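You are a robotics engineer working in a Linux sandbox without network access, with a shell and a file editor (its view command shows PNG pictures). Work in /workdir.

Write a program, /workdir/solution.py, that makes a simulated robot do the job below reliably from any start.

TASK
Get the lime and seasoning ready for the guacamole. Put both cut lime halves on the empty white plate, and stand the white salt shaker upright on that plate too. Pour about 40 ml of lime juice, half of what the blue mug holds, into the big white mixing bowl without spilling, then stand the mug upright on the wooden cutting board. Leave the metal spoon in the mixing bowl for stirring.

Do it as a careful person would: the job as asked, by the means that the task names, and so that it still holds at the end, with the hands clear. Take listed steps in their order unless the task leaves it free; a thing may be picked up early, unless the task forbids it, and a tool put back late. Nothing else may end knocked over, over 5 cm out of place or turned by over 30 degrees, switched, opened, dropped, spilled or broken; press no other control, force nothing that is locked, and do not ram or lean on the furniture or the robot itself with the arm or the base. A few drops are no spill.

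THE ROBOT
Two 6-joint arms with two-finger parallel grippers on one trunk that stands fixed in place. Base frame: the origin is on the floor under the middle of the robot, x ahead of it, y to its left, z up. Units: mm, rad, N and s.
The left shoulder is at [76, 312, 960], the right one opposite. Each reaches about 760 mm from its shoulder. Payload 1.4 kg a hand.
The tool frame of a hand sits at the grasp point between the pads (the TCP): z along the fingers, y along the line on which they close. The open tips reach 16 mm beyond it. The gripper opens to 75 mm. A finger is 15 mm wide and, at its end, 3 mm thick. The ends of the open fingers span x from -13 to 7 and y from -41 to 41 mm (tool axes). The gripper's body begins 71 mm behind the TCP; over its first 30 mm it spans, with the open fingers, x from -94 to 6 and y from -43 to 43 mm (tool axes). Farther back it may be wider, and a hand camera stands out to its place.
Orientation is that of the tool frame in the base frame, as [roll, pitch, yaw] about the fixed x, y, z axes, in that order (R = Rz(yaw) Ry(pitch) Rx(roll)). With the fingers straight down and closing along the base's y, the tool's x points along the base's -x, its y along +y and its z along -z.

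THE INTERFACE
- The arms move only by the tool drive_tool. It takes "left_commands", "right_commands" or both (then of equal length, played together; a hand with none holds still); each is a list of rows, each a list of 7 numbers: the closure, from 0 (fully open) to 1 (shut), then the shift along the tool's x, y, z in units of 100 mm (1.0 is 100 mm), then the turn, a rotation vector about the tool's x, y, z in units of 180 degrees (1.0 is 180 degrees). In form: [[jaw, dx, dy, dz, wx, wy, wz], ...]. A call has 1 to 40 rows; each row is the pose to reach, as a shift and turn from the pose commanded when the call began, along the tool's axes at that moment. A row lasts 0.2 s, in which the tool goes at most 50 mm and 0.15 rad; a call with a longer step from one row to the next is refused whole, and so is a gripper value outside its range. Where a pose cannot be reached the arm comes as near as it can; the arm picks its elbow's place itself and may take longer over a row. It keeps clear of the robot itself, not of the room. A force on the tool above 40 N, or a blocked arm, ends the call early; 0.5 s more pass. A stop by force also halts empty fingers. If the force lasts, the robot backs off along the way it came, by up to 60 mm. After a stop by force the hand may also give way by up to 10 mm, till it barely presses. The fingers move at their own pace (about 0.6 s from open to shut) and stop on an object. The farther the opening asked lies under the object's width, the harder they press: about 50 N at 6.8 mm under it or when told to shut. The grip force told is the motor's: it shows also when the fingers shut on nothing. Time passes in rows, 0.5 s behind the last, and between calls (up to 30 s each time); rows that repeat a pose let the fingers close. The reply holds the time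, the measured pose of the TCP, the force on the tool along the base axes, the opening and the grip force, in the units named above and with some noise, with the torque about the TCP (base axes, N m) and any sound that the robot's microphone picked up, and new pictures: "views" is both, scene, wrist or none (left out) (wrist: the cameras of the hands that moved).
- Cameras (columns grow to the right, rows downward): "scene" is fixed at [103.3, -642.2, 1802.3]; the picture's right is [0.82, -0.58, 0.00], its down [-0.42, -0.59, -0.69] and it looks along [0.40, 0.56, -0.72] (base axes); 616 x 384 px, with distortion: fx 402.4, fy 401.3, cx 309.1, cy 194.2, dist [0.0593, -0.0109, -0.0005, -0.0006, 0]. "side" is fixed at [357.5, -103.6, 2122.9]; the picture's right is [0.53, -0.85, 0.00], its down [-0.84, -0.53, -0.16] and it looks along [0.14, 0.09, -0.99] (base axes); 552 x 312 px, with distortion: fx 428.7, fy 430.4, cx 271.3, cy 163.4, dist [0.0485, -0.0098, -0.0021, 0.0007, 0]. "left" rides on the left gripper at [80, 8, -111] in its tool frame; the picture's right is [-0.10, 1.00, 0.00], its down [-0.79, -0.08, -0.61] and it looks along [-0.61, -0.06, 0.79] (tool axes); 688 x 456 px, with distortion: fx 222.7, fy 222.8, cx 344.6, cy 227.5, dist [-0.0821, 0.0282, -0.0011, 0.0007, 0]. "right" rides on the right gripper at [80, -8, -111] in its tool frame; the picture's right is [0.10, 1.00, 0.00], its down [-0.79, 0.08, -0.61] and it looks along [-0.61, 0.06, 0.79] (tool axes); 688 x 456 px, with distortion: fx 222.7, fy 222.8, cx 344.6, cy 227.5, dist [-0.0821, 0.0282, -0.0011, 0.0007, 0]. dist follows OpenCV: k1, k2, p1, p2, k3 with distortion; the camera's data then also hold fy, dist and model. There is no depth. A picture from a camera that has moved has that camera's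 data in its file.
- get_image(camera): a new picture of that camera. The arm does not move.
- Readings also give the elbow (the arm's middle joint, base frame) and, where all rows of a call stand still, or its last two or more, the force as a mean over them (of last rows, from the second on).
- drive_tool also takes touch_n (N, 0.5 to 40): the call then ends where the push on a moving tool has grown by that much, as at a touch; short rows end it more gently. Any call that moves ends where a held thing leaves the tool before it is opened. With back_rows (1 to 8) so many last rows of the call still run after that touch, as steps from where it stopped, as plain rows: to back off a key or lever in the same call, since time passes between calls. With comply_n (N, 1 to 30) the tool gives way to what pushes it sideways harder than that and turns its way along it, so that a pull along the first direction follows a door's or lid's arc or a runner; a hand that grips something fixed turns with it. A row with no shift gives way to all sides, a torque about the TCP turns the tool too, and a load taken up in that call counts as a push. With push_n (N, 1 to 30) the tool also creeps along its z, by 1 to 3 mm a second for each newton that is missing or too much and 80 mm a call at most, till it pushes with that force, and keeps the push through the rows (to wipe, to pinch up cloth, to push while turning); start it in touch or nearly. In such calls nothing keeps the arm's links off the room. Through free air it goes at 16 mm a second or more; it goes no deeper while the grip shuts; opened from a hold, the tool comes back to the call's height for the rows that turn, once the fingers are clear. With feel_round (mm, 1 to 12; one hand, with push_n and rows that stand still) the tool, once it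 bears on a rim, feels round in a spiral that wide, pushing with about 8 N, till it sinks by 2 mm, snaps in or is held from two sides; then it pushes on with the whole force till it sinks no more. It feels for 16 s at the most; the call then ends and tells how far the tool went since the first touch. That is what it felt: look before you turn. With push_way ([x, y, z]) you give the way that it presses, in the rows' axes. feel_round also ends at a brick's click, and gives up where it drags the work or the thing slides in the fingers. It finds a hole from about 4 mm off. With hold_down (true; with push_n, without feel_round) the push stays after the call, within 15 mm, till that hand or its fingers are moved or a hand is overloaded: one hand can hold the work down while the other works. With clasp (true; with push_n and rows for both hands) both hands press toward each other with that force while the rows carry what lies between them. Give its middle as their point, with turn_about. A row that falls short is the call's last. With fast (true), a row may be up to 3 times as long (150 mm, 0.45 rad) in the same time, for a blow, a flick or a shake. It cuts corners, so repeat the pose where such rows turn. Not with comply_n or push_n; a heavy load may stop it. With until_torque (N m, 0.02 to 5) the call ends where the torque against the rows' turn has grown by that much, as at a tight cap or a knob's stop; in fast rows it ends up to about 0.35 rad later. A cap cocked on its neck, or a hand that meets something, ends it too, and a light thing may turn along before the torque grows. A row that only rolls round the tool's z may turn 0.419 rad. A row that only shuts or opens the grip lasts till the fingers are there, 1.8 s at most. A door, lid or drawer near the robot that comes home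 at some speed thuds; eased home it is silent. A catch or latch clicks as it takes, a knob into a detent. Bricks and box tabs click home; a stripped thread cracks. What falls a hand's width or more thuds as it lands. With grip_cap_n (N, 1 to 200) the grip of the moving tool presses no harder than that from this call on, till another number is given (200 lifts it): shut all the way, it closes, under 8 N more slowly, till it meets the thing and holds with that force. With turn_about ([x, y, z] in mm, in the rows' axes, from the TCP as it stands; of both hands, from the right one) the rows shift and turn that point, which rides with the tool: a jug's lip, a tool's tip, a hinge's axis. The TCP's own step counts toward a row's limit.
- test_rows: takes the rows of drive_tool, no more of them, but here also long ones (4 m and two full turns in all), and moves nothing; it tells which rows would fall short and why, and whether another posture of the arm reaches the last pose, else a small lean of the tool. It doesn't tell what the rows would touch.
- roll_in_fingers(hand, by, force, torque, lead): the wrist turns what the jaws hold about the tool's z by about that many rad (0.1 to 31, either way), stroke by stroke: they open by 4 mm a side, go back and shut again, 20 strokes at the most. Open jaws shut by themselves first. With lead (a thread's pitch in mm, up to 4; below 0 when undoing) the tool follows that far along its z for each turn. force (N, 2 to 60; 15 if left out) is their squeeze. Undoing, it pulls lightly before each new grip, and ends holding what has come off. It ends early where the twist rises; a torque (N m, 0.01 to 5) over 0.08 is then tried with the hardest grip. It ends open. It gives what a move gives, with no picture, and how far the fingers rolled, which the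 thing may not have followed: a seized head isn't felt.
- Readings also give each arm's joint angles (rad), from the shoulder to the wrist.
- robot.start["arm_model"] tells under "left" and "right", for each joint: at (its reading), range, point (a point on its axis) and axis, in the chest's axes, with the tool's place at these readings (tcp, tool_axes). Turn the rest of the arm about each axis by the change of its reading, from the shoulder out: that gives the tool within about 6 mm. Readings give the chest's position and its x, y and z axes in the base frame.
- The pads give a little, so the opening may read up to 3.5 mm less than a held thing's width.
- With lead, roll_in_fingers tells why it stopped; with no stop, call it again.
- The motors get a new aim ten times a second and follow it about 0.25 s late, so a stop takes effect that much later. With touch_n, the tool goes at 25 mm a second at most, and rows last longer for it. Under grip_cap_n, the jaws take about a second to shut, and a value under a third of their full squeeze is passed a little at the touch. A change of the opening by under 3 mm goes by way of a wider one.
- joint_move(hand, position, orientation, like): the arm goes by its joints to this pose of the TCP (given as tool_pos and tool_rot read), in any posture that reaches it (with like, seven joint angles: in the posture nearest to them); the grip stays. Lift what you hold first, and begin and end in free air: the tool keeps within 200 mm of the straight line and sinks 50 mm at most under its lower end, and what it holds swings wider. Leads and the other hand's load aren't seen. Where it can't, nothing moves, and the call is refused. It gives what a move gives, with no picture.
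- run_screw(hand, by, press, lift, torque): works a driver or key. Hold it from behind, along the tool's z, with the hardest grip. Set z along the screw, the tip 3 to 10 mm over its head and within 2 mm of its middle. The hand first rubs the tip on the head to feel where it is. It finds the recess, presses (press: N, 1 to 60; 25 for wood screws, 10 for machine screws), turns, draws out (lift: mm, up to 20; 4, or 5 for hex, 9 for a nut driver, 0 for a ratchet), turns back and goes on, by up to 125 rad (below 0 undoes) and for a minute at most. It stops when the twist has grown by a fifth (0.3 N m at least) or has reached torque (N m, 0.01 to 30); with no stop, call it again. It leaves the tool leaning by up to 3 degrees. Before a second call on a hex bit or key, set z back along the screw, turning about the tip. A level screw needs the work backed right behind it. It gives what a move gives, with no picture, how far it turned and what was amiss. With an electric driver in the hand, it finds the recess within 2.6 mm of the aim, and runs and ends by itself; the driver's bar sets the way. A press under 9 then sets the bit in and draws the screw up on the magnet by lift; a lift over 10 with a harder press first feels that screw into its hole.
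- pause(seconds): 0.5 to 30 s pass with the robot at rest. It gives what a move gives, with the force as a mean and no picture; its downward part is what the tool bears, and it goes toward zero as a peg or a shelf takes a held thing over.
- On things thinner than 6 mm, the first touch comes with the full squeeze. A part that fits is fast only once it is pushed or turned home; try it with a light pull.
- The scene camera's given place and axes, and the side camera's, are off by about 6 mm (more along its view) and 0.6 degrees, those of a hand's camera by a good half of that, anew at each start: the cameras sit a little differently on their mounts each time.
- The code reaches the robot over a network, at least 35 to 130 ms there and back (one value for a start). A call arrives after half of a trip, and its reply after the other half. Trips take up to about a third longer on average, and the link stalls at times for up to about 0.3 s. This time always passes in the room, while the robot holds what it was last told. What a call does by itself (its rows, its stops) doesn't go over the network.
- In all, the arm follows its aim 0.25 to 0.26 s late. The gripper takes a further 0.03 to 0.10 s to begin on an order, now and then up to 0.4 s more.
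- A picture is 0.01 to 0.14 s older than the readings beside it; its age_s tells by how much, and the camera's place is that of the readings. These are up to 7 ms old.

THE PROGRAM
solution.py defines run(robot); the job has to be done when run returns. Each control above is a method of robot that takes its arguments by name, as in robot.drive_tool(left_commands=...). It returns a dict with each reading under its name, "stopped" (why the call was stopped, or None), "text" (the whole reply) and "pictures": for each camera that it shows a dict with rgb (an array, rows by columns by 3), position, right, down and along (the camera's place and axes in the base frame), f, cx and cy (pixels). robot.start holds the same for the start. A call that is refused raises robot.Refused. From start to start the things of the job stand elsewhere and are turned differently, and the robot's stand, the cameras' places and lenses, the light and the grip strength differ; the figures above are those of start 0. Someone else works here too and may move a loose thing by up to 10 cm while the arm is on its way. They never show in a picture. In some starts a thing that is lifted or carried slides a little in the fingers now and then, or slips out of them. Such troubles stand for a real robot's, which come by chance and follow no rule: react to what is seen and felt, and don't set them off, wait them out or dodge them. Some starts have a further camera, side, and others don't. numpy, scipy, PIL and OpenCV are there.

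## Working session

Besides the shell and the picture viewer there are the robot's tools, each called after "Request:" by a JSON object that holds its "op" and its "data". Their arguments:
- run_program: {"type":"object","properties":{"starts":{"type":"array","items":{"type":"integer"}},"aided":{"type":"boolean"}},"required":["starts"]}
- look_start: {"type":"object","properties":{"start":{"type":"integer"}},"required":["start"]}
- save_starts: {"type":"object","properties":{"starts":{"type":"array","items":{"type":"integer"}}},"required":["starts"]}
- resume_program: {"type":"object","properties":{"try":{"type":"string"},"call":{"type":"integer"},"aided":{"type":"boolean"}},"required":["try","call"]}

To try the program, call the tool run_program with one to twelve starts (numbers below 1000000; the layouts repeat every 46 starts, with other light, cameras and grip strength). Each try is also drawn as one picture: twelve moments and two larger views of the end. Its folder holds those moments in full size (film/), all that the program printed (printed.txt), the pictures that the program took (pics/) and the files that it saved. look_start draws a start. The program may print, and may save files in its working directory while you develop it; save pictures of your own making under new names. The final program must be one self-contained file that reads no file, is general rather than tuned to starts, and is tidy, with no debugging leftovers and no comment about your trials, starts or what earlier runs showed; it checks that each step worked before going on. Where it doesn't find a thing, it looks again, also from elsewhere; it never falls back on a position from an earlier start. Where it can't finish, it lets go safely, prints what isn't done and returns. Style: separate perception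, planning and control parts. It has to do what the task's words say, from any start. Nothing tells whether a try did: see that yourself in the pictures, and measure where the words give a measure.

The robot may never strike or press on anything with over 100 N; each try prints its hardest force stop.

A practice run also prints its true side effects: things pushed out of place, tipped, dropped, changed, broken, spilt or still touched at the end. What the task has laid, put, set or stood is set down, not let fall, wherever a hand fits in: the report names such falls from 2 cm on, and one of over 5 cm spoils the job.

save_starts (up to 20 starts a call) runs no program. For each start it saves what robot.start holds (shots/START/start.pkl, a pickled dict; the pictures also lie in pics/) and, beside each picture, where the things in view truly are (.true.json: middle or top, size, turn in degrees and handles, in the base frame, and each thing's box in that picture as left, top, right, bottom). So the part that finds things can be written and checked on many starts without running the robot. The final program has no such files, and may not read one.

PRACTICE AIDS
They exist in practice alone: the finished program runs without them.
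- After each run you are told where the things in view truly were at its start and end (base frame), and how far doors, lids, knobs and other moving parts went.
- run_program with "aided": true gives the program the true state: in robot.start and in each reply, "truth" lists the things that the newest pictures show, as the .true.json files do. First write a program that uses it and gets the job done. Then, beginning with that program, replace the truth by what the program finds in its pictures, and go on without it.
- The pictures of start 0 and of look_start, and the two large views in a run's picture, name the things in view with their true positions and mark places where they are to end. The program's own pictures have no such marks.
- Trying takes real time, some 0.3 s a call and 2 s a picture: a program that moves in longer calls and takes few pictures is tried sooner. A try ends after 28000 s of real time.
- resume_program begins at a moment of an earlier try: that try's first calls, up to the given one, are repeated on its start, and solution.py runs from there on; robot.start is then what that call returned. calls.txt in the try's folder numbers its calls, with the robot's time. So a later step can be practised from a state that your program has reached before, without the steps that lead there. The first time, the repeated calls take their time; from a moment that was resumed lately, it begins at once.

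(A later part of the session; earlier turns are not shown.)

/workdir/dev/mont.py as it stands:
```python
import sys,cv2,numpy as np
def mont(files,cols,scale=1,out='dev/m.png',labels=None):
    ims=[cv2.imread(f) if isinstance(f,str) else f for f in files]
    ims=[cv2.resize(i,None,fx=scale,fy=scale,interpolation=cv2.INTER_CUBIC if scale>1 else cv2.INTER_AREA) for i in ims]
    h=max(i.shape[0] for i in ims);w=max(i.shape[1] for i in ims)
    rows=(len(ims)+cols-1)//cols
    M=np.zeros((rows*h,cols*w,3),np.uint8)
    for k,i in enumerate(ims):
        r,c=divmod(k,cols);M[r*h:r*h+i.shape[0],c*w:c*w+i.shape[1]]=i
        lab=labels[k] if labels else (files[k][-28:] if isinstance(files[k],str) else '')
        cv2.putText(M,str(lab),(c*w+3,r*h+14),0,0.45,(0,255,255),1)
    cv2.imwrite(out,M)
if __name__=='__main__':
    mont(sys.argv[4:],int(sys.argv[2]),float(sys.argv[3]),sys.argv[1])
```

Request:
{"op": "run_program", "data": {"starts": [230,241,250,262,239,268]}}

```text
start 230: the program ran to its end; ended at 382 s after 203 calls; force stops 0; side effects: none; picture: runs/022_start230/film.png
truly, at the start (base frame, mm): lime half middle [618.0, -184.0, 948.0], turned -180.0 degrees; side plate top [637.0, -434.0, 921.0], turned -87.0 degrees; lime half middle [554.0, -178.0, 948.0], turned -140.0 degrees; salt shaker middle [752.0, -193.0, 980.0], turned -82.0 degrees; mug middle [480.0, -12.0, 982.0], turned 75.0 degrees; mixing bowl middle [710.0, -10.0, 983.0], turned 180.0 degrees; cutting board top [624.0, -40.0, 935.0], turned 180.0 degrees; spoon middle [612.0, 166.0, 944.0], turned 176.0 degrees; red onion middle [430.0, 600.0, 948.0], turned 180.0 degrees; dishwasher start button middle [412.0, 10.0, 825.0], slid to -0.0 (shut 0.0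, open 2.0); side plate middle [637.0, -434.0, 925.0], turned -87.0 degrees; cilantro bunch middle [429.0, 747.0, 953.0], turned 180.0 degrees; dishwasher power button middle [412.0, 70.0, 825.0], slid to -0.0 (shut 0.0, open 2.0); dishwasher door middle [443.0, -178.0, 524.0], turned to -0.0 degrees (shut 0.0, open 88.0); cutlery drawer middle [517.0, 565.0, 752.0], slid to 0.0 (shut 0.0, open 360.0); cutting board middle [624.0, -40.0, 925.0], turned -179.0 degrees
truly, at the end (base frame, mm): lime half middle [647.0, -466.0, 935.0], turned 150.0 degrees; side plate top [637.0, -434.0, 921.0], turned -87.0 degrees; lime half middle [605.0, -421.0, 935.0], turned -170.0 degrees; salt shaker middle [658.0, -414.0, 967.0], turned -126.0 degrees; mug middle [509.0, -143.0, 982.0], turned 155.0 degrees; mixing bowl middle [710.0, -10.0, 983.0], turned 180.0 degrees; cutting board top [624.0, -40.0, 935.0], turned 180.0 degrees; spoon middle [670.0, -62.0, 1004.0], turned 55.0 degrees; red onion middle [430.0, 600.0, 948.0], turned 180.0 degrees; side plate middle [637.0, -434.0, 925.0], turned -87.0 degrees
truly, parts that move: dishwasher start button slides from 0 (shut) to 2 (open) mm: -0 at the start, -0 to -0 on the way, -0 at the end; dishwasher power button slides from 0 (shut) to 2 (open) mm: -0 at the start, -0 to -0 on the way, -0 at the end; dishwasher door turns from 0 (shut) to 88 (open) degrees: -0 at the start, -0 to -0 on the way, -0 at the end; cutlery drawer slides from 0 (shut) to 360 (open) mm: 0 at the start, 0 to 0 on the way, 0 at the end; kettle switch turns from 0 (shut) to 14 (open) degrees: 0 at the start, 0 to 0 on the way, 0 at the end; kettle lid turns from 0 (shut) to 82 (open) degrees: -0 at the start, -0 to -0 on the way, -0 at the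 end; tea box lid turns from 0 (shut) to 100 (open) degrees: -0 at the start, -0 to -0 on the way, -0 at the end
All is done.

start 241: the program ran to its end; ended at 443 s after 232 calls; force stops 0; side effects: none; picture: runs/022_start241/film.png
truly, at the start (base frame, mm): lime half middle [668.0, -134.0, 948.0], turned -180.0 degrees; side plate top [687.0, -404.0, 921.0], turned 166.0 degrees; lime half middle [604.0, -128.0, 948.0], turned -140.0 degrees; salt shaker middle [803.0, -161.0, 980.0], turned 6.0 degrees; mug middle [526.0, 36.0, 982.0], turned -71.0 degrees; mixing bowl middle [760.0, 40.0, 983.0], turned 180.0 degrees; cutting board top [674.0, 10.0, 935.0], turned 180.0 degrees; spoon middle [696.0, 240.0, 944.0], turned -177.0 degrees; dishwasher power button middle [462.0, 120.0, 825.0], slid to -0.0 (shut 0.0, open 2.0); red onion middle [480.0, 650.0, 948.0], turned 180.0 degrees; dishwasher start button middle [462.0, 60.0, 825.0], slid to -0.0 (shut 0.0, open 2.0); cutlery drawer middle [567.0, 615.0, 752.0], slid to 0.0 (shut 0.0, open 360.0); side plate middle [687.0, -404.0, 925.0], turned 166.0 degrees; dishwasher door middle [493.0, -128.0, 524.0], turned to -0.0 degrees (shut 0.0, open 88.0); fork middle [715.0, 405.0, 926.0], turned -3.0 degrees
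truly, at the end (base frame, mm): lime half middle [684.0, -361.0, 935.0], turned -180.0 degrees; side plate top [687.0, -404.0, 921.0], turned 166.0 degrees; lime half middle [650.0, -405.0, 935.0], turned -156.0 degrees; salt shaker middle [709.0, -426.0, 967.0], turned 5.0 degrees; mug middle [561.0, -124.0, 982.0], turned 159.0 degrees; mixing bowl middle [760.0, 40.0, 983.0], turned 180.0 degrees; cutting board top [674.0, 10.0, 935.0], turned -180.0 degrees; spoon middle [715.0, -5.0, 1003.0], turned 50.0 degrees; red onion middle [480.0, 650.0, 948.0], turned 180.0 degrees
truly, parts that move: dishwasher power button slides from 0 (shut) to 2 (open) mm: -0 at the start, -0 to -0 on the way, -0 at the end; dishwasher start button slides from 0 (shut) to 2 (open) mm: -0 at the start, -0 to -0 on the way, -0 at the end; cutlery drawer slides from 0 (shut) to 360 (open) mm: 0 at the start, 0 to 0 on the way, 0 at the end; dishwasher door turns from 0 (shut) to 88 (open) degrees: -0 at the start, -0 to -0 on the way, -0 at the end; kettle switch turns from 0 (shut) to 14 (open) degrees: 0 at the start, 0 to 0 on the way, 0 at the end; kettle lid turns from 0 (shut) to 82 (open) degrees: -0 at the start, -0 to -0 on the way, -0 at the end; tea box lid turns from 0 (shut) to 100 (open) degrees: -0 at the start, -0 to -0 on the way, -0 at the end
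All is done.

start 250: the program ran to its end; ended at 342 s after 187 calls; force stops 0; side effects: mug tipped; spilled 8 ml or g; mug is still touched; something was spilt; picture: runs/022_start250/film.png
truly, at the start (base frame, mm): lime half middle [668.0, -234.0, 948.0], turned -180.0 degrees; side plate top [661.0, -490.0, 921.0], turned 1.0 degrees; lime half middle [604.0, -228.0, 948.0], turned -140.0 degrees; salt shaker middle [752.0, -228.0, 980.0], turned -5.0 degrees; mug middle [567.0, -54.0, 982.0], turned 117.0 degrees; mixing bowl middle [760.0, -60.0, 983.0], turned 180.0 degrees; cutting board top [674.0, -90.0, 935.0], turned 180.0 degrees; spoon middle [660.0, 115.0, 944.0], turned -168.0 degrees; red onion middle [480.0, 550.0, 948.0], turned 180.0 degrees; dishwasher start button middle [462.0, -40.0, 825.0], slid to -0.0 (shut 0.0, open 2.0); cutlery drawer middle [567.0, 515.0, 752.0], slid to 0.0 (shut 0.0, open 360.0); dishwasher power button middle [462.0, 20.0, 825.0], slid to -0.0 (shut 0.0, open 2.0); cilantro bunch middle [479.0, 697.0, 953.0], turned 180.0 degrees; side plate middle [661.0, -490.0, 925.0], turned 1.0 degrees; dishwasher door middle [493.0, -228.0, 524.0], turned to -0.0 degrees (shut 0.0, open 88.0); cutting board middle [674.0, -90.0, 925.0], turned -179.0 degrees
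truly, at the end (base frame, mm): lime half middle [660.0, -523.0, 935.0], turned 143.0 degrees; side plate top [661.0, -490.0, 921.0], turned 1.0 degrees; lime half middle [628.0, -477.0, 935.0], turned -172.0 degrees; salt shaker middle [681.0, -468.0, 967.0], turned -47.0 degrees; mug middle [740.0, -119.0, 1107.0], turned 179.0 degrees; mixing bowl middle [760.0, -60.0, 983.0], turned 180.0 degrees; cutting board top [674.0, -90.0, 935.0], turned -180.0 degrees; spoon middle [660.0, 115.0, 944.0], turned -168.0 degrees; cutting board middle [674.0, -89.0, 925.0], turned -179.0 degrees; honey bottle middle [920.0, -122.0, 981.0], turned 55.0 degrees; lid middle [920.0, -122.0, 925.0], turned 55.0 degrees; kettle switch middle [857.0, 138.0, 953.0], turned to 0.0 degrees (shut 0.0, open 14.0); red onion middle [480.0, 550.0, 948.0], turned 180.0 degrees; lid middle [954.0, -332.0, 1080.0], turned -92.0 degrees; teapot lid middle [1006.0, -198.0, 1007.0], turned -180.0 degrees; electric kettle middle [949.0, 105.0, 1025.0], turned -120.0 degrees
truly, parts that move: dishwasher start button slides from 0 (shut) to 2 (open) mm: -0 at the start, -0 to -0 on the way, -0 at the end; cutlery drawer slides from 0 (shut) to 360 (open) mm: 0 at the start, 0 to 0 on the way, 0 at the end; dishwasher power button slides from 0 (shut) to 2 (open) mm: -0 at the start, -0 to -0 on the way, -0 at the end; dishwasher door turns from 0 (shut) to 88 (open) degrees: -0 at the start, -0 to -0 on the way, -0 at the end; kettle switch turns from 0 (shut) to 14 (open) degrees: 0 at the start, 0 to 0 on the way, 0 at the end; kettle lid turns from 0 (shut) to 82 (open) degrees: -0 at the start, -0 to -0 on the way, -0 at the end
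Trouble: the right arm was stopped: stopped in row 8 (right hand): the held thing left the tool; the commanded pose is now the measured one
Trouble: there is no place for the mug in reach
Trouble: there is no place for the mug in reach
Trouble: there is no place for the mug in reach
Trouble: there is no place for the mug in reach
Trouble: there is no place for the mug in reach
Giving up: too many tries have failed
Trouble: there is no place for the mug in reach
Trouble: there is no place for the mug in reach
Trouble: there is no place for the mug in reach
Trouble: there is no place for the mug in reach
Trouble: there is no place for the mug in reach
Not done: the mug on the board; the spoon in the bowl

start 262: the program ran to its end; ended at 177 s after 100 calls; force stops 0; side effects: none; picture: runs/022_start262/film.png
truly, at the start (base frame, mm): lime half middle [668.0, -134.0, 948.0], turned -180.0 degrees; side plate top [692.0, -383.0, 921.0], turned -12.0 degrees; lime half middle [604.0, -128.0, 948.0], turned -140.0 degrees; salt shaker middle [669.0, -211.0, 980.0], turned -102.0 degrees; mug middle [583.0, 46.0, 982.0], turned -106.0 degrees; mixing bowl middle [760.0, 40.0, 983.0], turned 180.0 degrees; cutting board top [674.0, 10.0, 935.0], turned 180.0 degrees; spoon middle [671.0, 212.0, 944.0], turned 168.0 degrees; dishwasher power button middle [462.0, 120.0, 825.0], slid to -0.0 (shut 0.0, open 2.0); red onion middle [480.0, 650.0, 948.0], turned 180.0 degrees; dishwasher start button middle [462.0, 60.0, 825.0], slid to -0.0 (shut 0.0, open 2.0); cutlery drawer middle [567.0, 615.0, 752.0], slid to 0.0 (shut 0.0, open 360.0); side plate middle [692.0, -383.0, 925.0], turned -12.0 degrees; dishwasher door middle [493.0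, -128.0, 524.0], turned to -0.0 degrees (shut 0.0, open 88.0); fork middle [715.0, 405.0, 926.0], turned -3.0 degrees
truly, at the end (base frame, mm): lime half middle [695.0, -417.0, 935.0], turned 172.0 degrees; side plate top [692.0, -383.0, 921.0], turned -12.0 degrees; lime half middle [641.0, -368.0, 935.0], turned -151.0 degrees; salt shaker middle [713.0, -363.0, 967.0], turned -139.0 degrees; mug middle [583.0, 46.0, 982.0], turned -106.0 degrees; mixing bowl middle [760.0, 40.0, 983.0], turned 180.0 degrees; cutting board top [674.0, 10.0, 935.0], turned -180.0 degrees; spoon middle [671.0, 212.0, 944.0], turned 168.0 degrees; red onion middle [480.0, 650.0, 948.0], turned 180.0 degrees
truly, parts that move: dishwasher power button slides from 0 (shut) to 2 (open) mm: -0 at the start, -0 to -0 on the way, -0 at the end; dishwasher start button slides from 0 (shut) to 2 (open) mm: -0 at the start, -0 to -0 on the way, -0 at the end; cutlery drawer slides from 0 (shut) to 360 (open) mm: 0 at the start, 0 to 0 on the way, 0 at the end; dishwasher door turns from 0 (shut) to 88 (open) degrees: -0 at the start, -0 to -0 on the way, -0 at the end
Trouble: the mug is out of reach
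Trouble: the mug is out of reach
Trouble: the mug is out of reach
Trouble: the mug is out of reach
Trouble: the mug is out of reach
Giving up: too many tries have failed
Not done: half of the juice in the bowl; the mug on the board; the spoon in the bowl

start 239: the program ran to its end; ended at 334 s after 187 calls; force stops 0; side effects: none; picture: runs/022_start239/film.png
truly, at the start (base frame, mm): lime half middle [618.0, -134.0, 948.0], turned -180.0 degrees; side plate top [611.0, -427.0, 921.0], turned 91.0 degrees; lime half middle [554.0, -128.0, 948.0], turned -140.0 degrees; salt shaker middle [710.0, -225.0, 980.0], turned -12.0 degrees; mug middle [479.0, 39.0, 982.0], turned -7.0 degrees; mixing bowl middle [710.0, 40.0, 983.0], turned 180.0 degrees; cutting board top [624.0, 10.0, 935.0], turned 180.0 degrees; spoon middle [633.0, 237.0, 944.0], turned 10.0 degrees; red onion middle [430.0, 650.0, 948.0], turned 180.0 degrees; side plate middle [611.0, -427.0, 925.0], turned 91.0 degrees; dishwasher start button middle [412.0, 60.0, 825.0], slid to -0.0 (shut 0.0, open 2.0); cilantro bunch middle [429.0, 797.0, 953.0], turned 180.0 degrees; dishwasher door middle [443.0, -128.0, 524.0], turned to -0.0 degrees (shut 0.0, open 88.0); cutlery drawer middle [517.0, 615.0, 752.0], slid to 0.0 (shut 0.0, open 360.0); dishwasher power button middle [412.0, 120.0, 825.0], slid to -0.0 (shut 0.0, open 2.0); cutting board middle [624.0, 10.0, 925.0], turned -179.0 degrees
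truly, at the end (base frame, mm): lime half middle [639.0, -415.0, 935.0], turned -180.0 degrees; side plate top [611.0, -427.0, 921.0], turned 91.0 degrees; lime half middle [578.0, -415.0, 935.0], turned -177.0 degrees; salt shaker middle [610.0, -456.0, 967.0], turned -42.0 degrees; mug middle [518.0, -114.0, 982.0], turned 128.0 degrees; mixing bowl middle [710.0, 40.0, 983.0], turned 180.0 degrees; cutting board top [624.0, 10.0, 935.0], turned 180.0 degrees; spoon middle [667.0, 102.0, 1008.0], turned -59.0 degrees; red onion middle [430.0, 650.0, 948.0], turned 180.0 degrees; side plate middle [611.0, -427.0, 925.0], turned 91.0 degrees; dishwasher power button middle [412.0, 120.0, 825.0], slid to -0.0 (shut 0.0, open 2.0)
truly, parts that move: dishwasher start button slides from 0 (shut) to 2 (open) mm: -0 at the start, -0 to -0 on the way, -0 at the end; dishwasher door turns from 0 (shut) to 88 (open) degrees: -0 at the start, -0 to -0 on the way, -0 at the end; cutlery drawer slides from 0 (shut) to 360 (open) mm: 0 at the start, 0 to 0 on the way, 0 at the end; dishwasher power button slides from 0 (shut) to 2 (open) mm: -0 at the start, -0 to -0 on the way, -0 at the end; kettle switch turns from 0 (shut) to 14 (open) degrees: 0 at the start, 0 to 0 on the way, 0 at the end; kettle lid turns from 0 (shut) to 82 (open) degrees: -0 at the start, -0 to -0 on the way, -0 at the end; tea box lid turns from 0 (shut) to 100 (open) degrees: -0 at the start, -0 to -0 on the way, -0 at the end
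All is done.

start 268: the program ran to its end; ended at 359 s after 196 calls; force stops 0; side effects: none; picture: runs/022_start268/film.png
truly, at the start (base frame, mm): lime half middle [618.0, -184.0, 948.0], turned -180.0 degrees; side plate top [670.0, -415.0, 921.0], turned -180.0 degrees; lime half middle [554.0, -178.0, 948.0], turned -140.0 degrees; salt shaker middle [782.0, -159.0, 980.0], turned 82.0 degrees; mug middle [512.0, 48.0, 982.0], turned -159.0 degrees; mixing bowl middle [710.0, -10.0, 983.0], turned 180.0 degrees; cutting board top [624.0, -40.0, 935.0], turned 180.0 degrees; spoon middle [583.0, 161.0, 944.0], turned 179.0 degrees; red onion middle [430.0, 600.0, 948.0], turned 180.0 degrees; dishwasher start button middle [412.0, 10.0, 825.0], slid to -0.0 (shut 0.0, open 2.0); cilantro bunch middle [429.0, 747.0, 953.0], turned 180.0 degrees; side plate middle [670.0, -415.0, 925.0], turned -180.0 degrees; dishwasher power button middle [412.0, 70.0, 825.0], slid to -0.0 (shut 0.0, open 2.0); dishwasher door middle [443.0, -178.0, 524.0], turned to -0.0 degrees (shut 0.0, open 88.0); cutlery drawer middle [517.0, 565.0, 752.0], slid to 0.0 (shut 0.0, open 360.0); cutting board middle [624.0, -40.0, 925.0], turned -179.0 degrees
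truly, at the end (base frame, mm): lime half middle [677.0, -443.0, 935.0], turned 143.0 degrees; side plate top [670.0, -415.0, 921.0], turned -180.0 degrees; lime half middle [639.0, -402.0, 935.0], turned -177.0 degrees; salt shaker middle [690.0, -395.0, 967.0], turned 38.0 degrees; mug middle [509.0, -239.0, 982.0], turned -178.0 degrees; mixing bowl middle [710.0, -10.0, 983.0], turned 180.0 degrees; cutting board top [624.0, -40.0, 935.0], turned 180.0 degrees; spoon middle [650.0, -64.0, 1010.0], turned 42.0 degrees; red onion middle [430.0, 600.0, 948.0], turned 180.0 degrees
truly, parts that move: dishwasher start button slides from 0 (shut) to 2 (open) mm: -0 at the start, -0 to -0 on the way, -0 at the end; dishwasher power button slides from 0 (shut) to 2 (open) mm: -0 at the start, -0 to -0 on the way, -0 at the end; dishwasher door turns from 0 (shut) to 88 (open) degrees: -0 at the start, -0 to -0 on the way, -0 at the end; cutlery drawer slides from 0 (shut) to 360 (open) mm: 0 at the start, 0 to 0 on the way, 0 at the end; kettle switch turns from 0 (shut) to 14 (open) degrees: 0 at the start, 0 to 0 on the way, 0 at the end; kettle lid turns from 0 (shut) to 82 (open) degrees: -0 at the start, -0 to -0 on the way, -0 at the end; tea box lid turns from 0 (shut) to 100 (open) degrees: -0 at the start, -0 to -0 on the way, -0 at the end
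All is done.
```

```bash
cd /workdir; for s in 230 241 239 268; do echo == $s; grep -E '^(PLAN|##|RECOVER)|SPOONLINE|JUICE|!!|WAIT' runs/022_start$s/log.txt | cut -c1-110 | tr '\n' ';'; echo; done; echo; awk '/^POUR/,0' runs/022_start250/log.txt | grep -v settled | cut -c1-210 | head -120 | tail -85
```

```text
== 230
PLAN first lime right cost 0.55 ;PLAN second lime right cost 1.39 ;PLAN salt right cost 0.75 ;PLAN mug right cost 1.14 stop;PLAN mug left cost 1.17 ;   JUICE 78 fit 0.87 scene;   WAIT tilt 75.88 [] [];   JUICE 40 fit 0.87 scene;PLAN spoon left cost 1.43 stop;PLAN spoon right cost 0.92 ;   SPOONLINE 0.43;## All is done.;
== 241
PLAN first lime right cost 0.57 ;PLAN second lime right cost 1.92 ;PLAN salt right cost 3.62 stop;PLAN salt right cost 0.35 ;PLAN mug left cost 2.77 stop;PLAN mug left cost 1.90 ;   JUICE 14 fit 0.00 scene;   WAIT tilt 75.58 [] [];   JUICE 14 fit 0.00 scene;PLAN spoon left cost 2.02 stop;PLAN spoon right cost 1.39 ;   SPOONLINE 0.48;## All is done.;
== 239
PLAN second lime right cost 0.55 ;PLAN first lime right cost 1.27 ;PLAN salt right cost 0.59 ;PLAN mug left cost 1.78 stop;PLAN mug left cost 0.97 ;   JUICE 69 fit 0.72 scene;   WAIT tilt 75.83 [] [];   JUICE 43 fit 0.82 scene;PLAN spoon left cost 0.71 ;   SPOONLINE 0.38;## All is done.;
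== 268
PLAN second lime right cost 0.56 ;PLAN first lime right cost 1.53 ;PLAN salt right cost 1.90 ;PLAN mug right cost 1.04 ;   JUICE 87 fit 0.73 scene;   WAIT tilt 75.84 [] [];   JUICE 59 fit 0.54 scene;PLAN spoon left cost 1.19 stop;PLAN spoon right cost 0.89 ;   SPOONLINE 0.50;## All is done.;

  see 125 left dtool [-0.2 -0.1 -0.4] [0.1 0.1 0. ] boa:0.39/0.96 bow:0.70/0.83 mug:0.39/0.96 pla:0.76/0.60 fir:0.75/0.80 sec:0.33/1.00 spo:0.79/0.53 sal:0.64/0.65
    held mug foot [ 560.6 -115.3  990.5] tilt 1.7 moved [11.1 -0.6 -2.1] [-0.7 11.5 -0.4]
  see 126 scene dtool [0. 0. 0.] [0. 0. 0.] boa:0.80/0.97 bow:1.00/1.00 mug:0.57/0.97 pla:0.98/1.00 fir:0.82/0.79 sec:0.37/1.00 spo:1.00/0.86 sal:0.27/0.57
    held mug foot [ 560.9 -115.1  989.7] tilt 2.9 moved [11.7 -0.6 -1.6] [-1.2 12.9 -0.8]
    call 127 t=234.0 l rows 8 at [ 515.6 -102.2 1001.4] p62 lead [ 9.4 -9.5 44.3] F [0.4, -1.3, -2.9] w 12.4 g 54.6 
    call 128 t=235.7 l rows 5 at [ 515.4 -103.7 1006.2] p63 lead [  8.1 -10.5  43.1] F [4.7, -4.9, -2.6] w 12.4 g 54.7 
  see 129 left dtool [-0.3 -0.3 -0.4] [ 0.  0. -0.] boa:0.40/0.94 bow:0.66/0.91 mug:0.39/0.96 pla:0.75/0.59 fir:1.00/0.50 spo:0.50/0.45 sal:0.70/0.62
    held mug foot [ 571.  -119.5  956.2] tilt 0.8 moved [12.  -0.4 -2.7] [-1.3 12.3 -0.6]
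    call 130 t=238.9 l rows 9 at [ 521.8 -105.5  987.2] p63 lead [ 11.1 -10.1  39.2] F [-3.7, 3.4, -4.4] w 12.4 g 53.9 
    call 131 t=241.5 l rows 9 at [ 521.9 -105.2  984.4] p62 lead [-0.1  1.7 -4.1] F [-1.0, 0.5, 1.4] w 12.4 g 54.4 
    call 132 t=243.6 l rows 2 at [ 520.8 -106.1  984.9] p62 lead [ 1.   2.6 -4.6] F [-0.5, -0.5, 0.8] w 38.2 g 0.0 
    call 133 t=245.9 l rows 8 at [ 485.3  -91.8 1028.6] p61 lead [-6.5 -0.9  7. ] F [3.6, -4.1, 0.9] w 38.2 g 0.0 
  see 134 left dtool [0.8 0.3 0.9] [-0.1 -0.1  0.2] boa:0.45/0.98 bow:0.69/0.90 mug:0.54/1.00 pla:0.75/0.55 fir:0.74/0.79 sec:0.29/1.00 spo:1.00/0.53 sal:0.69/0.54
PLAN mug right cost 1.55 
PARK left cpu 68
    call 135 t=255.8 l rows 21 at [ 269.2  382.2 1148.7] p35 lead [-1.7 -3.1  0.6] F [0.1, -3.1, -2.7] w 38.2 g 0.1 
    call 136 t=257.2 r rows 2 at [ 268.2 -377.2 1155.8] p36 lead [ 0.6 -0.5 -2.7] F [0.0, -0.3, -0.8] w 41.9 g 0.0 
    call 137 t=260.8 r rows 14 at [ 481.7 -131.  1048.5] p55 lead [  2.1   1.3 -10.1] F [0.6, -0.7, 2.0] w 41.9 g 0.0 
  see 138 right dtool [-0.4 -0.4  1. ] [-0.3 -0.3 -0.1] boa:0.60/0.96 bow:0.54/0.92 mug:0.61/0.63 pla:0.45/0.67 fir:0.45/0.90 sec:0.30/1.00 spo:1.00/0.49 sal:0.59/0.57
  see 139 scene dtool [0. 0. 0.] [0. 0. 0.] boa:0.80/0.97 bow:1.00/1.00 mug:0.75/1.00 pla:0.98/1.00 fir:0.82/0.64 sec:0.37/1.00 spo:1.00/0.86 sal:0.27/0.71
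    call 140 t=264.1 r rows 3 at [ 482.1 -131.  1046.7] p55 lead [ 2.5 -0.2 -8.6] F [-1.9, 0.2, 0.6] w 41.9 g 0.1 
PLAN mug right cost 1.63 
PARK left cpu 74
    call 141 t=269.1 r rows 2 at [ 482.2 -131.  1046.4] p55 lead [ 2.4 -0.2 -8.3] F [-1.3, -0.4, -0.1] w 41.9 g 0.1 
    call 142 t=271.0 r rows 6 at [ 488.6  -94.4 1049.6] p55 lead [ 1.3  0.6 -6.5] F [-1.7, -2.8, -0.8] w 41.9 g 0.0 
  see 143 right dtool [ 0.1 -0.1 -0.1] [-0.1 -0.1  0. ] boa:0.50/0.96 bow:0.70/0.93 mug:0.62/0.90 pla:0.78/0.69 fir:0.70/1.00 sec:0.44/1.00 spo:1.00/0.69 sal:0.60/0.57
  see 144 scene dtool [0. 0. 0.] [0. 0. 0.] boa:0.78/0.97 bow:1.00/1.00 mug:0.66/1.00 pla:0.98/1.00 fir:0.82/0.64 sec:0.37/1.00 spo:1.00/0.86 sal:0.27/0.71
    call 145 t=275.0 r rows 7 at [ 508.5 -103.2 1010. ] p55 lead [  2.8  -2.5 -11.7] F [-0.3, 1.5, 1.2] w 41.9 g 0.1 
  see 146 right dtool [-0.6  0.8 -0.3] [ 0.  -0.   0.2] boa:0.57/0.99 bow:0.52/0.88 mug:0.45/0.94 pla:0.75/0.47 fir:0.75/0.73 sec:0.39/1.00 spo:0.93/0.46 sal:0.70/0.50
    call 147 t=277.5 r rows 5 at [ 524.3 -109.5  990.2] p55 lead [  2.3  -2.5 -12.1] F [-0.5, 0.8, 1.7] w 41.9 g 0.1 
TAKE mug right cpu 76
    call 148 t=279.1 r rows 3 at [ 524.9 -109.2  989.1] p55 lead [  1.8  -2.8 -11. ] F [-3.2, -0.6, 0.8] w 12.7 g 54.1 {'grip_cap_n': 60}
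    call 149 t=282.2 r rows 12 at [ 509.1 -107.5 1062. ] p57 lead [ 9.2  2.4 10.4] F [0.3, 0.4, -1.1] w 14.0 g 54.1 
    call 150 t=284.1 r rows 6 at [ 511.8 -108.4 1061.4] p56 lead [9.8 5.6 0.3] F [-4.1, -3.1, -2.2] w 13.9 g 54.1 
  see 151 right dtool [-0.5  0.7  0.6] [-0.1  0.   0.1] boa:0.28/0.97 bow:0.71/0.78 mug:0.59/0.88 pla:0.77/0.74 fir:0.75/0.93 sec:0.39/0.86 spo:0.82/0.64 sal:0.59/0.64
    held mug foot [484.8 -98.7 962.9] tilt 53.2 moved [-1.5  0.6  0.2] [0.2 2.5 0.2]
    call 152 t=293.1 r rows 33 at [ 697.5  -90.5 1128.4] p102 lead [-5.4 -5.7 41.8] F [-0.2, 0.6, -3.4] w 13.5 g 54.1 
  see 153 right dtool [ 0.2  0.2 -1.7] [ 0.1  0.4 -0.1] bow:0.43/0.94 mug:0.52/0.97 spo:0.18/0.57
    held mug foot [ 758.9 -154.2 1071.5] tilt 48.9 moved [ 1.  -0.8  0.2] [-0.2  6.3 -0.4]
  see 154 scene dtool [0. 0. 0.] [0. 0. 0.] boa:0.71/0.98 bow:0.69/1.00 mug:0.58/0.71 pla:0.98/0.98 fir:0.82/0.64 sec:0.37/1.00 spo:1.00/0.91 sal:0.27/0.71
    held mug foot [ 759.7 -152.3 1071.2] tilt 48.9 moved [ 0.8 -0.7  0.7] [-0.2  6.2 -0.4]
    call 155 t=298.4 r rows 14 at [ 694.5  -89.5 1108.6] p101 lead [-7.1 -6.8 49.3] F [-0.2, -0.3, -2.4] w 13.5 g 53.9 
    call 156 t=300.4 r rows 7 at [ 691.8  -86.9 1113.2] p100 lead [-8.5 -5.8 51.6] F [0.5, 0.3, -4.5] w 13.5 g 54.2 
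    call 157 t=302.3 r rows 6 at [ 692.5  -90.9 1116.3] p101 lead [-7.5 -8.5 50.5] F [3.5, 2.8, -2.6] w 13.5 g 54.0 
  see 158 right dtool [-0.1 -0.  -0.6] [ 0.   0.1 -0. ] boa:0.06/0.89 bow:0.52/0.93 mug:0.51/0.95 spo:0.72/0.56
    held mug foot [ 760.3 -161.2 1078.2] tilt 60.7 moved [ 1.1 -0.9  0.4] [-0.3  6.3 -0.5]
  see 159 scene dtool [0. 0. 0.] [0. 0. 0.] boa:0.71/0.98 bow:0.69/1.00 mug:0.61/0.63 pla:0.98/1.00 fir:0.82/0.64 sec:0.37/1.00 spo:1.00/0.91 sal:0.27/0.71
    held mug foot [ 760.5 -160.  1078. ] tilt 60.6 moved [ 0.8 -0.8  0.6] [-0.2  6.3 -0.5]
  see 160 side dtool [0. 0. 0.] [0. 0. 0.] boa:0.78/0.89 bow:0.62/0.98 mug:0.57/0.76 pla:1.00/1.00 fir:0.76/1.00 sec:0.94/1.00 spo:1.00/0.88
    held mug foot [ 760.2 -159.7 1078.1] tilt 60.7 moved [ 0.6 -0.9  0.4] [-0.3  6.6 -0.5]
   JUICE 80 fit 0.92 scene
    call 161 t=312.6 r rows 34 at [ 692.2  -83.8 1104. ] p97 lead [-7.1 -2.7 49.4] F [1.7, 0.1, -3.3] w 13.5 g 54.2 
  see 162 right dtool [ 0.2 -0.2 -0.5] [-0.1 -0.  -0. ] boa:0.05/0.86 bow:0.56/0.74 mug:0.51/0.95 spo:0.70/0.55
    held mug foot [ 760.5 -160.7 1083.5] tilt 73.9 moved [ 1.2 -0.8  0.3] [-0.1  6.4 -0.4]
  see 163 scene dtool [0. 0. 0.] [0. 0. 0.] boa:0.67/0.98 bow:0.67/1.00 mug:0.61/0.66 pla:0.98/0.98 fir:0.82/0.64 sec:0.37/1.00 spo:1.00/0.91 sal:0.27/0.71
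    held mug foot [ 760.5 -161.  1083.6] tilt 73.9 moved [ 1.3 -0.8  0.2] [-0.1  6.5 -0.4]
  see 164 side dtool [0. 0. 0.] [0. 0. 0.] boa:0.79/0.89 bow:0.67/1.00 mug:0.57/0.74 pla:1.00/1.00 fir:0.76/1.00 sec:0.94/1.00 spo:1.00/0.85
    held mug foot [ 760.6 -161.6 1083.4] tilt 73.8 moved [ 1.5 -0.7  0.1] [-0.1  6.5 -0.3]
    call 165 t=317.7 r rows 12 at [ 693.3  -85.  1106. ] p96 lead [-7.2 -3.6 47.8] F [2.0, 1.1, -2.8] w 13.5 g 54.2 
   WAIT tilt 75.58 [] []
    call 167 t=322.6 r rows 13 at [ 691.5  -88.4 1116.3] p101 lead [-8.1 -3.9 46.2] F [7.1, 2.2, -3.9] w 13.5 g 54.3 
  see 168 right dtool [ 0.8 -0.1 -0.2] [-0.  0. -0.] boa:0.06/0.90 bow:0.52/0.91 mug:0.51/0.95 spo:0.73/0.47
    held mug foot [ 760.  -159.6 1079.1] tilt 61.2 moved [ 1.4 -0.8  0.4] [-0.3  6.  -0.6]
  see 169 scene dtool [0. 0. 0.] [0. 0. 0.] boa:0.71/0.98 bow:0.69/1.00 mug:0.62/0.62 pla:0.98/1.00 fir:0.82/0.71 sec:0.37/1.00 spo:1.00/0.91 sal:0.27/0.71
    held mug foot [ 759.6 -159.6 1079. ] tilt 61.2 moved [ 1.3 -0.8  0.1] [-0.2  6.3 -0.6]
  see 170 side dtool [0. 0. 0.] [0. 0. 0.] boa:0.79/0.89 bow:0.63/0.98 mug:0.57/0.66 pla:1.00/1.00 fir:0.76/1.00 sec:0.94/1.00 spo:1.00/0.90
    held mug foot [ 759.5 -159.9 1078.9] tilt 61.2 moved [ 1.3 -0.7 -0.1] [-0.2  6.4 -0.5]
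   JUICE 44 fit 0.92 scene
    call 171 t=328.6 r rows 12 at [ 693.1  -95.6 1127.3] p106 lead [-7.8 -6.6 44. ] F [-1.2, -0.2, -2.1] w 13.5 g 54.0 
SET_DOWN mug cpu 87
## Trouble: there is no place for the mug in reach
RECOVER cpu 87
  see 172 scene dtool [0. 0. 0.] [0. 0. 0.] boa:0.72/0.98 bow:0.72/1.00 mug:0.60/0.66 pla:0.98/0.98 fir:0.82/0.64 sec:0.37/1.00 spo:1.00/0.91 sal:0.27/0.71
    held mug foot [ 761.2 -155.7 1073.1] tilt 48.4 moved [ 1.2 -0.4 -0.1] [-0.5  6.4 -1.3]
  see 173 side dtool [0. 0. 0.] [0. 0. 0.] boa:0.78/0.88 bow:0.54/1.00 mug:0.58/0.71 pla:1.00/1.00 fir:0.76/1.00 sec:0.88/1.00 spo:1.00/0.88
    held mug foot [ 760.6 -154.4 1074.3] tilt 48.4 moved [-0.5 -0.4 -0. ] [-0.5  6.6 -1.3]
SET_DOWN mug cpu 88
## Trouble: there is no place for the mug in reach
RECOVER cpu 88
  see 174 scene dtool [0. 0. 0.] [0. 0. 0.] boa:0.72/0.98 bow:0.72/1.00 mug:0.60/0.66 pla:0.98/0.98 fir:0.82/0.64 sec:0.37/1.00 spo:1.00/0.91 sal:0.27/0.71
    held mug foot [ 760.6 -154.5 1074.4] tilt 48.5 moved [-0.5 -0.5  0. ] [-0.4  6.5 -1.3]
  see 175 side dtool [0. 0. 0.] [0. 0. 0.] boa:0.78/0.88 bow:0.54/1.00 mug:0.57/0.73 pla:1.00/1.00 fir:0.76/1.00 sec:0.88/1.00 spo:1.00/0.85
    held mug foot [ 760.1 -154.  1074.8] tilt 48.4 moved [-1.2 -0.4 -0.2] [-0.5  6.8 -1.3]
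SET_DOWN mug cpu 90
## Trouble: there is no place for the mug in reach
```

```bash
cd /workdir; grep -E '^  (world|arm)' runs/022_start262/log.txt | head -10; awk '/^POUR/,0' runs/022_start262/log.txt | cut -c1-200 | head -12
```

```text
  world board [674.7   9.7 915. ] yaw 1 tilt 0
  world bowl [759.8  40.1 935. ] yaw 0 tilt 0
  world mug [589.7  63.  935. ] yaw -106 tilt 0
  world plate [ 692.9 -382.1  915.1] yaw 0 tilt 0
  world first lime [ 605.3 -127.8  935. ] yaw 0 tilt 0
  world second lime [ 669.2 -133.8  935. ] yaw 0 tilt 0
  world salt [ 669.9 -210.7  935. ] yaw 0 tilt 0
  world spoon [609.8 223.9 935. ] yaw 168 tilt 0
  arm left [-0.1 -0.  -0.  -0.8 -0.5  0.5 -2.6  1.1 -0.8 -0.1 -0.1  0. ] mount [-0.  -2.7 -0.4]
  arm right [-0.2 -0.2  0.  -2.8  0.2  1.9 -6.6 -1.2 -3.4  0.1 -0.2 -0.1] mount [-0.5  0.1  3.9]
POUR cpu 45
## Trouble: the mug is out of reach
RECOVER cpu 46
    call 90 t=157.1 r rows 2 at [ 668.  -353.3 1029. ] p66 lead [-1.2  1.3  7.4] F [6.2, -1.1, 1.7] w 74.9 g 0.1 
    call 91 t=159.1 r rows 7 at [ 626.7 -341.5 1073.2] p66 lead [-3.5  1.2  3.7] F [5.7, -0.5, 0.8] w 74.9 g 0.1 
  see 92 scene dtool [0. 0. 0.] [0. 0. 0.] boa:0.70/0.90 bow:1.00/0.92 mug:0.72/0.95 pla:0.93/1.00 fir:0.85/0.24 sec:0.90/1.00 spo:0.57/0.83
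  see 93 side dtool [0. 0. 0.] [0. 0. 0.] boa:0.88/0.93 bow:1.00/1.00 mug:0.83/0.93 pla:0.67/1.00 sec:0.53/1.00 spo:1.00/0.96
POUR cpu 48
## Trouble: the mug is out of reach
RECOVER cpu 49
  see 94 scene dtool [0. 0. 0.] [0. 0. 0.] boa:0.70/0.88 bow:1.00/0.92 mug:0.72/0.95 pla:0.93/1.00 fir:0.85/0.18 sec:0.90/1.00 spo:0.57/0.96
  see 95 side dtool [0. 0. 0.] [0. 0. 0.] boa:0.88/0.91 bow:1.00/1.00 mug:0.83/0.93 pla:0.67/1.00 sec:0.65/0.91 spo:1.00/0.96
```

```bash
cd /workdir; grep -E '^(PLAN|##|TAKE|SET_DOWN|RECOVER|POUR)|SPOONLINE|JUICE|!!|WAIT' runs/022_start250/log.txt | cut -c1-150 | head -24;  awk '/^POUR/,0' runs/022_start250/log.txt | grep -v settled | cut -c1-170 | head -36 | tail -22; rm -f dev/m.png; cd runs/022_start250; python ../../dev/mont.py ../../dev/m.png 3 0.68 v146.jpg v151.jpg v153.jpg v154.jpg v159.jpg v163.jpg
```

```text
PLAN first lime right cost 0.55 
TAKE first lime right cpu 23
SET_DOWN first lime plate cpu 24
PLAN second lime right cost 1.56 
TAKE second lime right cpu 31
SET_DOWN second lime plate cpu 32
PLAN salt right cost 0.62 
TAKE salt right cpu 38
    !! stopped in row 8 (right hand): the held thing left the tool; the commanded pose is now the measured one stopped in row 8 (right hand): the held
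## Trouble: the right arm was stopped: stopped in row 8 (right hand): the held thing left the tool; the commanded pose is now the measured one
RECOVER cpu 38
PLAN salt right cost 0.62 
TAKE salt right cpu 47
SET_DOWN salt plate cpu 48
POUR cpu 51
PLAN mug left cost 2.08 stop
TAKE mug left cpu 56
SET_DOWN mug cpu 57
PLAN mug right cost 1.55 
PLAN mug right cost 1.63 
TAKE mug right cpu 76
   JUICE 80 fit 0.92 scene
   WAIT tilt 75.58 [] []
   JUICE 44 fit 0.92 scene
TAKE mug left cpu 56
    call 111 t=203.7 l rows 3 at [552.6 -22.4 988.9] p50 lead [-3.2 -7.3 11.9] F [3.5, -0.7, -0.3] w 12.4 g 53.6 {'grip_cap_n': 60}
    call 112 t=206.6 l rows 11 at [ 544.7   -6.3 1042.5] p48 lead [ 6.5 -9.4 32.4] F [4.9, -3.1, -3.4] w 12.4 g 54.1 
    call 113 t=208.9 l rows 8 at [ 542.5   -8.7 1037.3] p48 lead [  5.2 -13.   32.8] F [5.9, -2.4, -1.7] w 12.4 g 54.2 
  see 114 left dtool [ 0.5 -0.3 -1.2] [ 0.2  0.2 -0. ] boa:0.21/1.00 bow:1.00/0.92 mug:0.35/0.96 pla:0.24/1.00
    held mug foot [566.8 -59.  983.6] tilt 5.7 moved [-3.3 -0.5 -0.2] [-0.2  3.6  0.3]
SET_DOWN mug cpu 57
    call 115 t=215.0 l rows 22 at [ 503.4  -27.6 1029.9] p51 lead [ 6.4 -6.1 34.7] F [0.7, 0.2, -3.2] w 12.4 g 54.1 
    call 116 t=217.2 l rows 8 at [ 502.1  -30.  1048.3] p53 lead [ 6.8 -6.7 33.2] F [-3.4, 4.2, -6.0] w 12.4 g 53.8 
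  see 117 left dtool [-0.6 -2.3 -1.2] [ 0.1 -0.2 -0.2] boa:0.47/0.91 bow:0.41/0.84 mug:0.37/0.85 pla:0.45/0.56 fir:0.32/0.83 sec:0.41/0.86 spo:1.00/0.73 sal:0.58/0.63
    held mug foot [558.4 -32.2 997.7] tilt 3.6 moved [ 0.5 -0.6 -1.4] [-0.2  0.1  0.2]
  see 118 scene dtool [0. 0. 0.] [0. 0. 0.] boa:0.80/0.94 bow:1.00/1.00 mug:0.59/1.00 pla:0.98/1.00 fir:0.82/0.64 sec:0.37/1.00 spo:1.00/0.88 sal:0.27/0.57
    held mug foot [557.4 -32.2 993.8] tilt 4.2 moved [ 4.2 -0.9 -0. ] [-0.6  7.9 -1. ]
    call 119 t=221.5 l rows 8 at [ 502.5  -60.9 1037. ] p56 lead [  6.8 -10.1  31.2] F [-7.0, 8.3, -8.7] w 12.4 g 54.2 
    call 120 t=223.8 l rows 8 at [ 504.5  -66.  1045.1] p58 lead [ 6.3 -7.4 35.3] F [-2.7, 5.0, -6.8] w 12.4 g 54.3 
  see 121 left dtool [-0.6 -0.5 -0.6] [ 0.1 -0.  -0.1] boa:0.45/0.93 bow:0.51/0.91 mug:0.38/0.91 pla:0.75/0.53 fir:0.68/0.92 sec:0.35/1.00 spo:1.00/0.71 sal:0.63/0.50
    held mug foot [561.  -74.4 992.8] tilt 1.9 moved [ 7.4 -0.7 -0.3] [-0.9  6.3 -0.6]
  see 122 scene dtool [0. 0. 0.] [0. 0. 0.] boa:0.78/0.94 bow:1.00/1.00 mug:0.56/0.65 pla:0.98/1.00 fir:0.82/0.71 sec:0.37/1.00 spo:1.00/0.89 sal:0.27/0.57
    held mug foot [559.5 -73.9 990.7] tilt 2.6 moved [10.  -0.8 -0.6] [-0.5 10.7 -0.7]
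    call 123 t=227.9 l rows 7 at [ 505.1  -97.5 1040.7] p59 lead [  6.  -10.1  31.9] F [3.5, -4.0, -1.2] w 12.4 g 54.0 
    call 124 t=230.1 l rows 7 at [ 506.1 -101.2 1042.7] p60 lead [ 6.4 -8.  39.6] F [3.6, -2.6, -1.8] w 12.4 g 54.0 
  see 125 left dtool [-0.2 -0.1 -0.4] [0.1 0.1 0. ] boa:0.39/0.96 bow:0.70/0.83 mug:0.39/0.96 pla:0.76/0.60 fir:0.75/0.80 sec:0.33/1.00 spo:0.79/0.53 sal:0.64/0.65
```

View /workdir/dev/m.png

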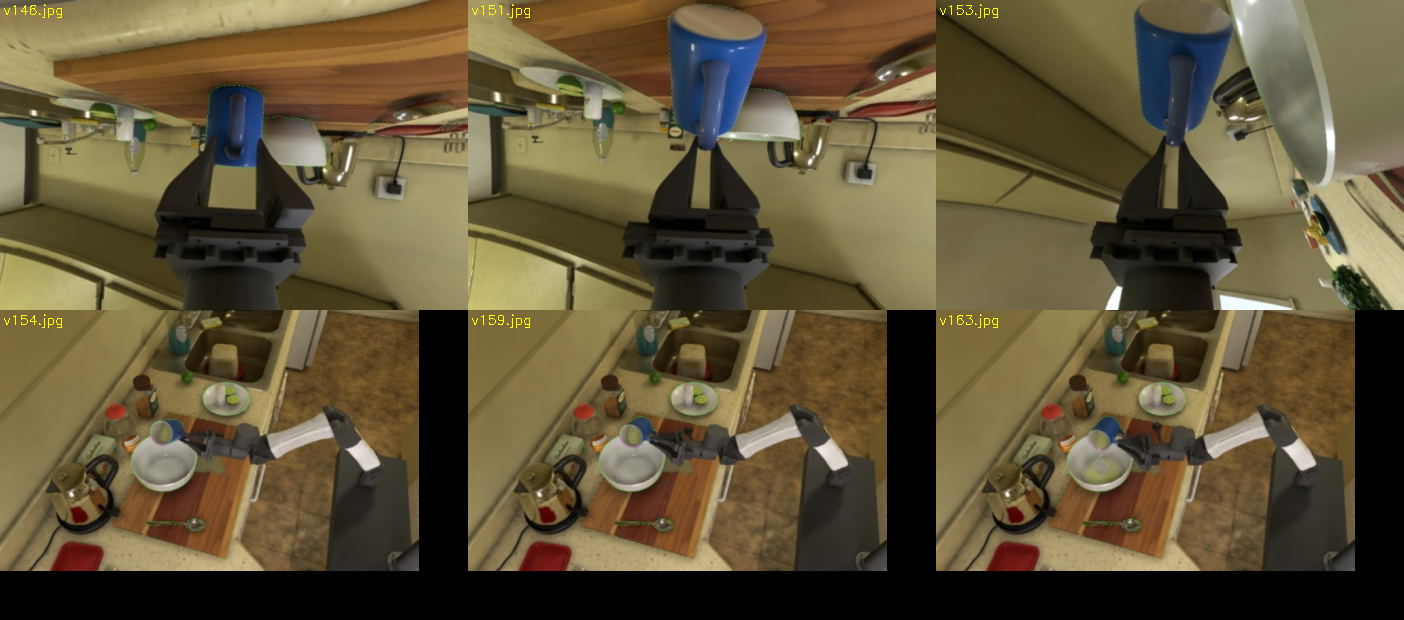

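```bash
cd /workdir; for s in 230 241 239 268 250; do echo == $s; awk '/^TAKE mug/{printf "\n%s: ", $0; getline; match($0,/ p[0-9]+ /); printf "%s", substr($0,RSTART,RLENGTH); match($0,/ w [0-9.]+ g [0-9.]+/); printf "%s |", substr($0,RSTART,RLENGTH)} /held mug/{match($0,/moved.*/); s=substr($0,RSTART+6); gsub(/[][]/," ",s); split(s,a," "); printf " %d/%d/%d", a[1],a[3],a[5]}' runs/022_start$s/log.txt; echo; done; ls runs | tail -12; grep -h '^X' runs/02[01]*/log.txt | cut -c1-250
```

```text
== 230

TAKE mug right cpu 51:  p40  w 6.8 g 50.0 | 1/-1/-2 1/-1/-1 1/-1/0 1/-2/0
TAKE mug left cpu 57:  p55  w 12.1 g 50.1 | -1/0/2 0/0/2 -1/-1/2 -1/0/1 0/0/2 0/0/2 -1/-1/0 -1/0/1 -1/0/1 -1/0/0 -1/0/1 -1/0/1 -1/-1/1 -1/0/1 -1/-1/2
== 241

TAKE mug left cpu 59:  p55  w 9.6 g 52.0 | 2/-2/-13 1/-3/-8 1/-2/-9 1/-3/-8 1/-2/-8 2/-5/-5
TAKE mug left cpu 72:  p55  w 12.4 g 52.4 | 0/0/2 0/0/2 0/0/2 -1/0/2 -1/0/1 -1/0/1 -1/1/1 -1/0/0 -1/1/0 -1/1/1 -1/1/1 -2/1/0 -1/0/1 -1/0/1 -1/0/1
== 239

TAKE mug left cpu 54:  p55  w 9.7 g 50.8 | 2/-2/-3 0/0/-4 0/0/-4 0/0/-5
TAKE mug left cpu 61:  p50  w 12.9 g 50.4 | 0/0/2 0/-1/1 -1/0/1 -1/-1/1 0/-1/2 0/0/2 -1/0/1 -1/0/1 -1/0/1 -1/0/1 0/0/2 -1/0/2 -1/0/1 -1/0/1 -1/0/1
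== 268

TAKE mug right cpu 56:  p55  w 12.5 g 59.2 | 0/-1/0 0/-1/1 1/-1/2 0/0/1 0/0/1 0/0/1 0/0/1 0/0/0 0/0/0 0/0/1 0/0/1 0/1/0 0/1/0 2/0/1 2/0/1
== 250

TAKE mug left cpu 56:  p50  w 12.4 g 53.6 | -3/0/3 0/-1/0 4/0/7 7/0/6 10/0/10 11/-2/11 11/-1/12 12/-2/12
TAKE mug right cpu 76:  p55  w 12.7 g 54.1 | -1/0/2 1/0/6 0/0/6 1/0/6 0/0/6 0/0/6 1/0/6 1/0/6 1/0/6 1/0/6 1/0/6 1/0/6 1/0/6 0/0/6 0/0/6 -1/0/6 -1/0/6 -1/0/7 -1/0/6 -1/0/7 -1/0/6 -1/0/7 -1/0/6 -1/0/7 -1/0/6 -1/0/7 0/0/6 0/0/7
018_start217
018_start220
019_start36
019_start38
020_start38
021_start36
022_start230
022_start239
022_start241
022_start250
022_start262
022_start268
X A40 TCP [61.  0. 55.] 59N w13.2 t1 z1008 | 37N w13.2 t2 z1008 | 25N w13.3 t2 z1008 | 10N w13.2 t20 z997
X A55 TCP [61.  0. 55.] 59N w13.7 t16 z995
X B40 TCP [52.8 -0.  51.7] 59N w19.9 t3 z1010 | 37N w20.4 t3 z1009 | 25N w20.3 t3 z1008 | 13N w20.4 t3 z1008 | 12N w20.6 t3 z1008 | 7N w20.7 t3 z1008 | 6N w20.7 t3 z1008
X C40 TCP [52.8 -0.  31.7] 59N w17.6 t3 z1007 | 36N w17.9 t4 z1006 | 24N w18.1 t5 z1005 | 14N w18.3 t5 z1005 | 12N w18.3 t5 z1005 | 6N w18.3 t6 z1005 | 6N w18.3 t6 z1004
X C50 TCP [54.3 -0.  32.2] 59N w13.9 t11 z995 | 36N w14.0 t13 z992
X B55 TCP [54.9 -0.  50.9] 59N w11.9 t2 z1004 | 36N w12.0 t2 z1004 | 24N w12.1 t2 z1004 | 14N w13.0 t6 z1001 | 12N w13.0 t6 z1001 | 6N w13.1 t6 z1001 | 6N w13.1 t6 z1001
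X D62 TCP [55.5 -0.  44. ] 59N w12.1 t2 z1003 | 36N w12.2 t2 z1000 | 24N w12.3 t14 z993
X B40 lift w20.2 [1.1 1.  0.2] [-0.8 -3.   0.6] | weak w20.6 [1.9 0.8 0.4] [-0.7 -4.1  1. ] | roll w20.6 [0.8 0.4 0.1] [ 0.3 -3.   0.7] | back w20.6 [1.8 0.6 0.3] [-0.  -3.9  1.9]
X B45 lift w12.2 [-2.4 -0.6 -0.4] [-0.2 -6.9  1. ] | weak w12.2 [ 3.4 -0.9 -8.5] [-1.3 -4.8  0.3] | roll w12.2 [  3.8   2.5 -10.2] [-1.3 -8.9  0.1] | back w12.3 [  2.4   2.5 -14.3] [  0.2 -17.2  -0.8]
X B50 lift w12.1 [-3.7  0.9  0.7] [-0.2 -2.8  1. ] | weak w12.6 [-3.4  0.9  1.5] [-0.3 -3.6  1.4] | roll w12.7 [-3.1  3.5  1.2] [ 0.6 -2.8  2.1] | back w12.7 [-3.   3.6  0.8] [ 1.1 -3.9  2.4]
X B55 lift w12.8 [-0.6  1.   1.2] [-0.5 -1.9  0.8] | weak w12.9 [ 3.1  0.9 -3.4] [-1.  -4.8  1.3] | roll w12.8 [ 3.8  1.1 -4.3] [-0.1 -7.8  1.9] | back w12.6 [ 4.   5.2 -4.7] [ 0.8 -8.7  2. ]
X E45 lift w12.8 [-4.9 -0.9  0.1] [ 0.3 -6.5 -0.5] | weak w13.1 [-4.6 -1.   0.1] [ 0.3 -7.5 -0.9] | roll w13.1 [-4.3  2.4 -1. ] [ 1.4 -7.  -2. ] | back w13.1 [-3.7  2.6 -1.3] [ 2.  -8.5 -1.8]
```

```bash
cd /workdir; ls runs/022_start250 | grep -v -E '^(v|w)[0-9]' ; sed -n '147,151p' runs/022_start250/calls.txt | cut -c1-300; grep -n -B4 -A2 'left the tool' runs/022_start250/log.txt | cut -c1-200 | head -12
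```

```text
calls.txt
film
film.png
joints.pkl
log.txt
pics
printed.txt
solution.py
147 277.5 s drive_tool
148 279.1 s drive_tool
149 282.2 s drive_tool
150 284.1 s drive_tool
151 284.2 s get_image
124-    call 67 t=124.2 r rows 4 at [ 749.5 -227.9 1007.4] p71 lead [ 1.5 -1.4  6.4] F [-1.7, 0.3, -2.4] w 72.0 g 0.0 
125-   settled [ 0.2 -0.8  5.2]
126-TAKE salt right cpu 38
127-    call 68 t=126.5 r rows 3 at [ 749.6 -228.3 1007.9] p71 lead [ 1.4 -1.   5.9] F [-1.6, -0.6, 0.6] w 38.8 g 31.9 {'grip_cap_n': 40}
128:    !! stopped in row 8 (right hand): the held thing left the tool; the commanded pose is now the measured one stopped in row 8 (right hand): the held thing left the tool; the commanded pose is no
129:## Trouble: the right arm was stopped: stopped in row 8 (right hand): the held thing left the tool; the commanded pose is now the measured one
130-RECOVER cpu 38
131-    call 70 t=130.1 r rows 2 at [ 733.3 -229.1 1087.5] p74 lead [ 2.1 -0.7  6.2] F [4.1, 0.5, 1.7] w 24.8 g 0.1 
```

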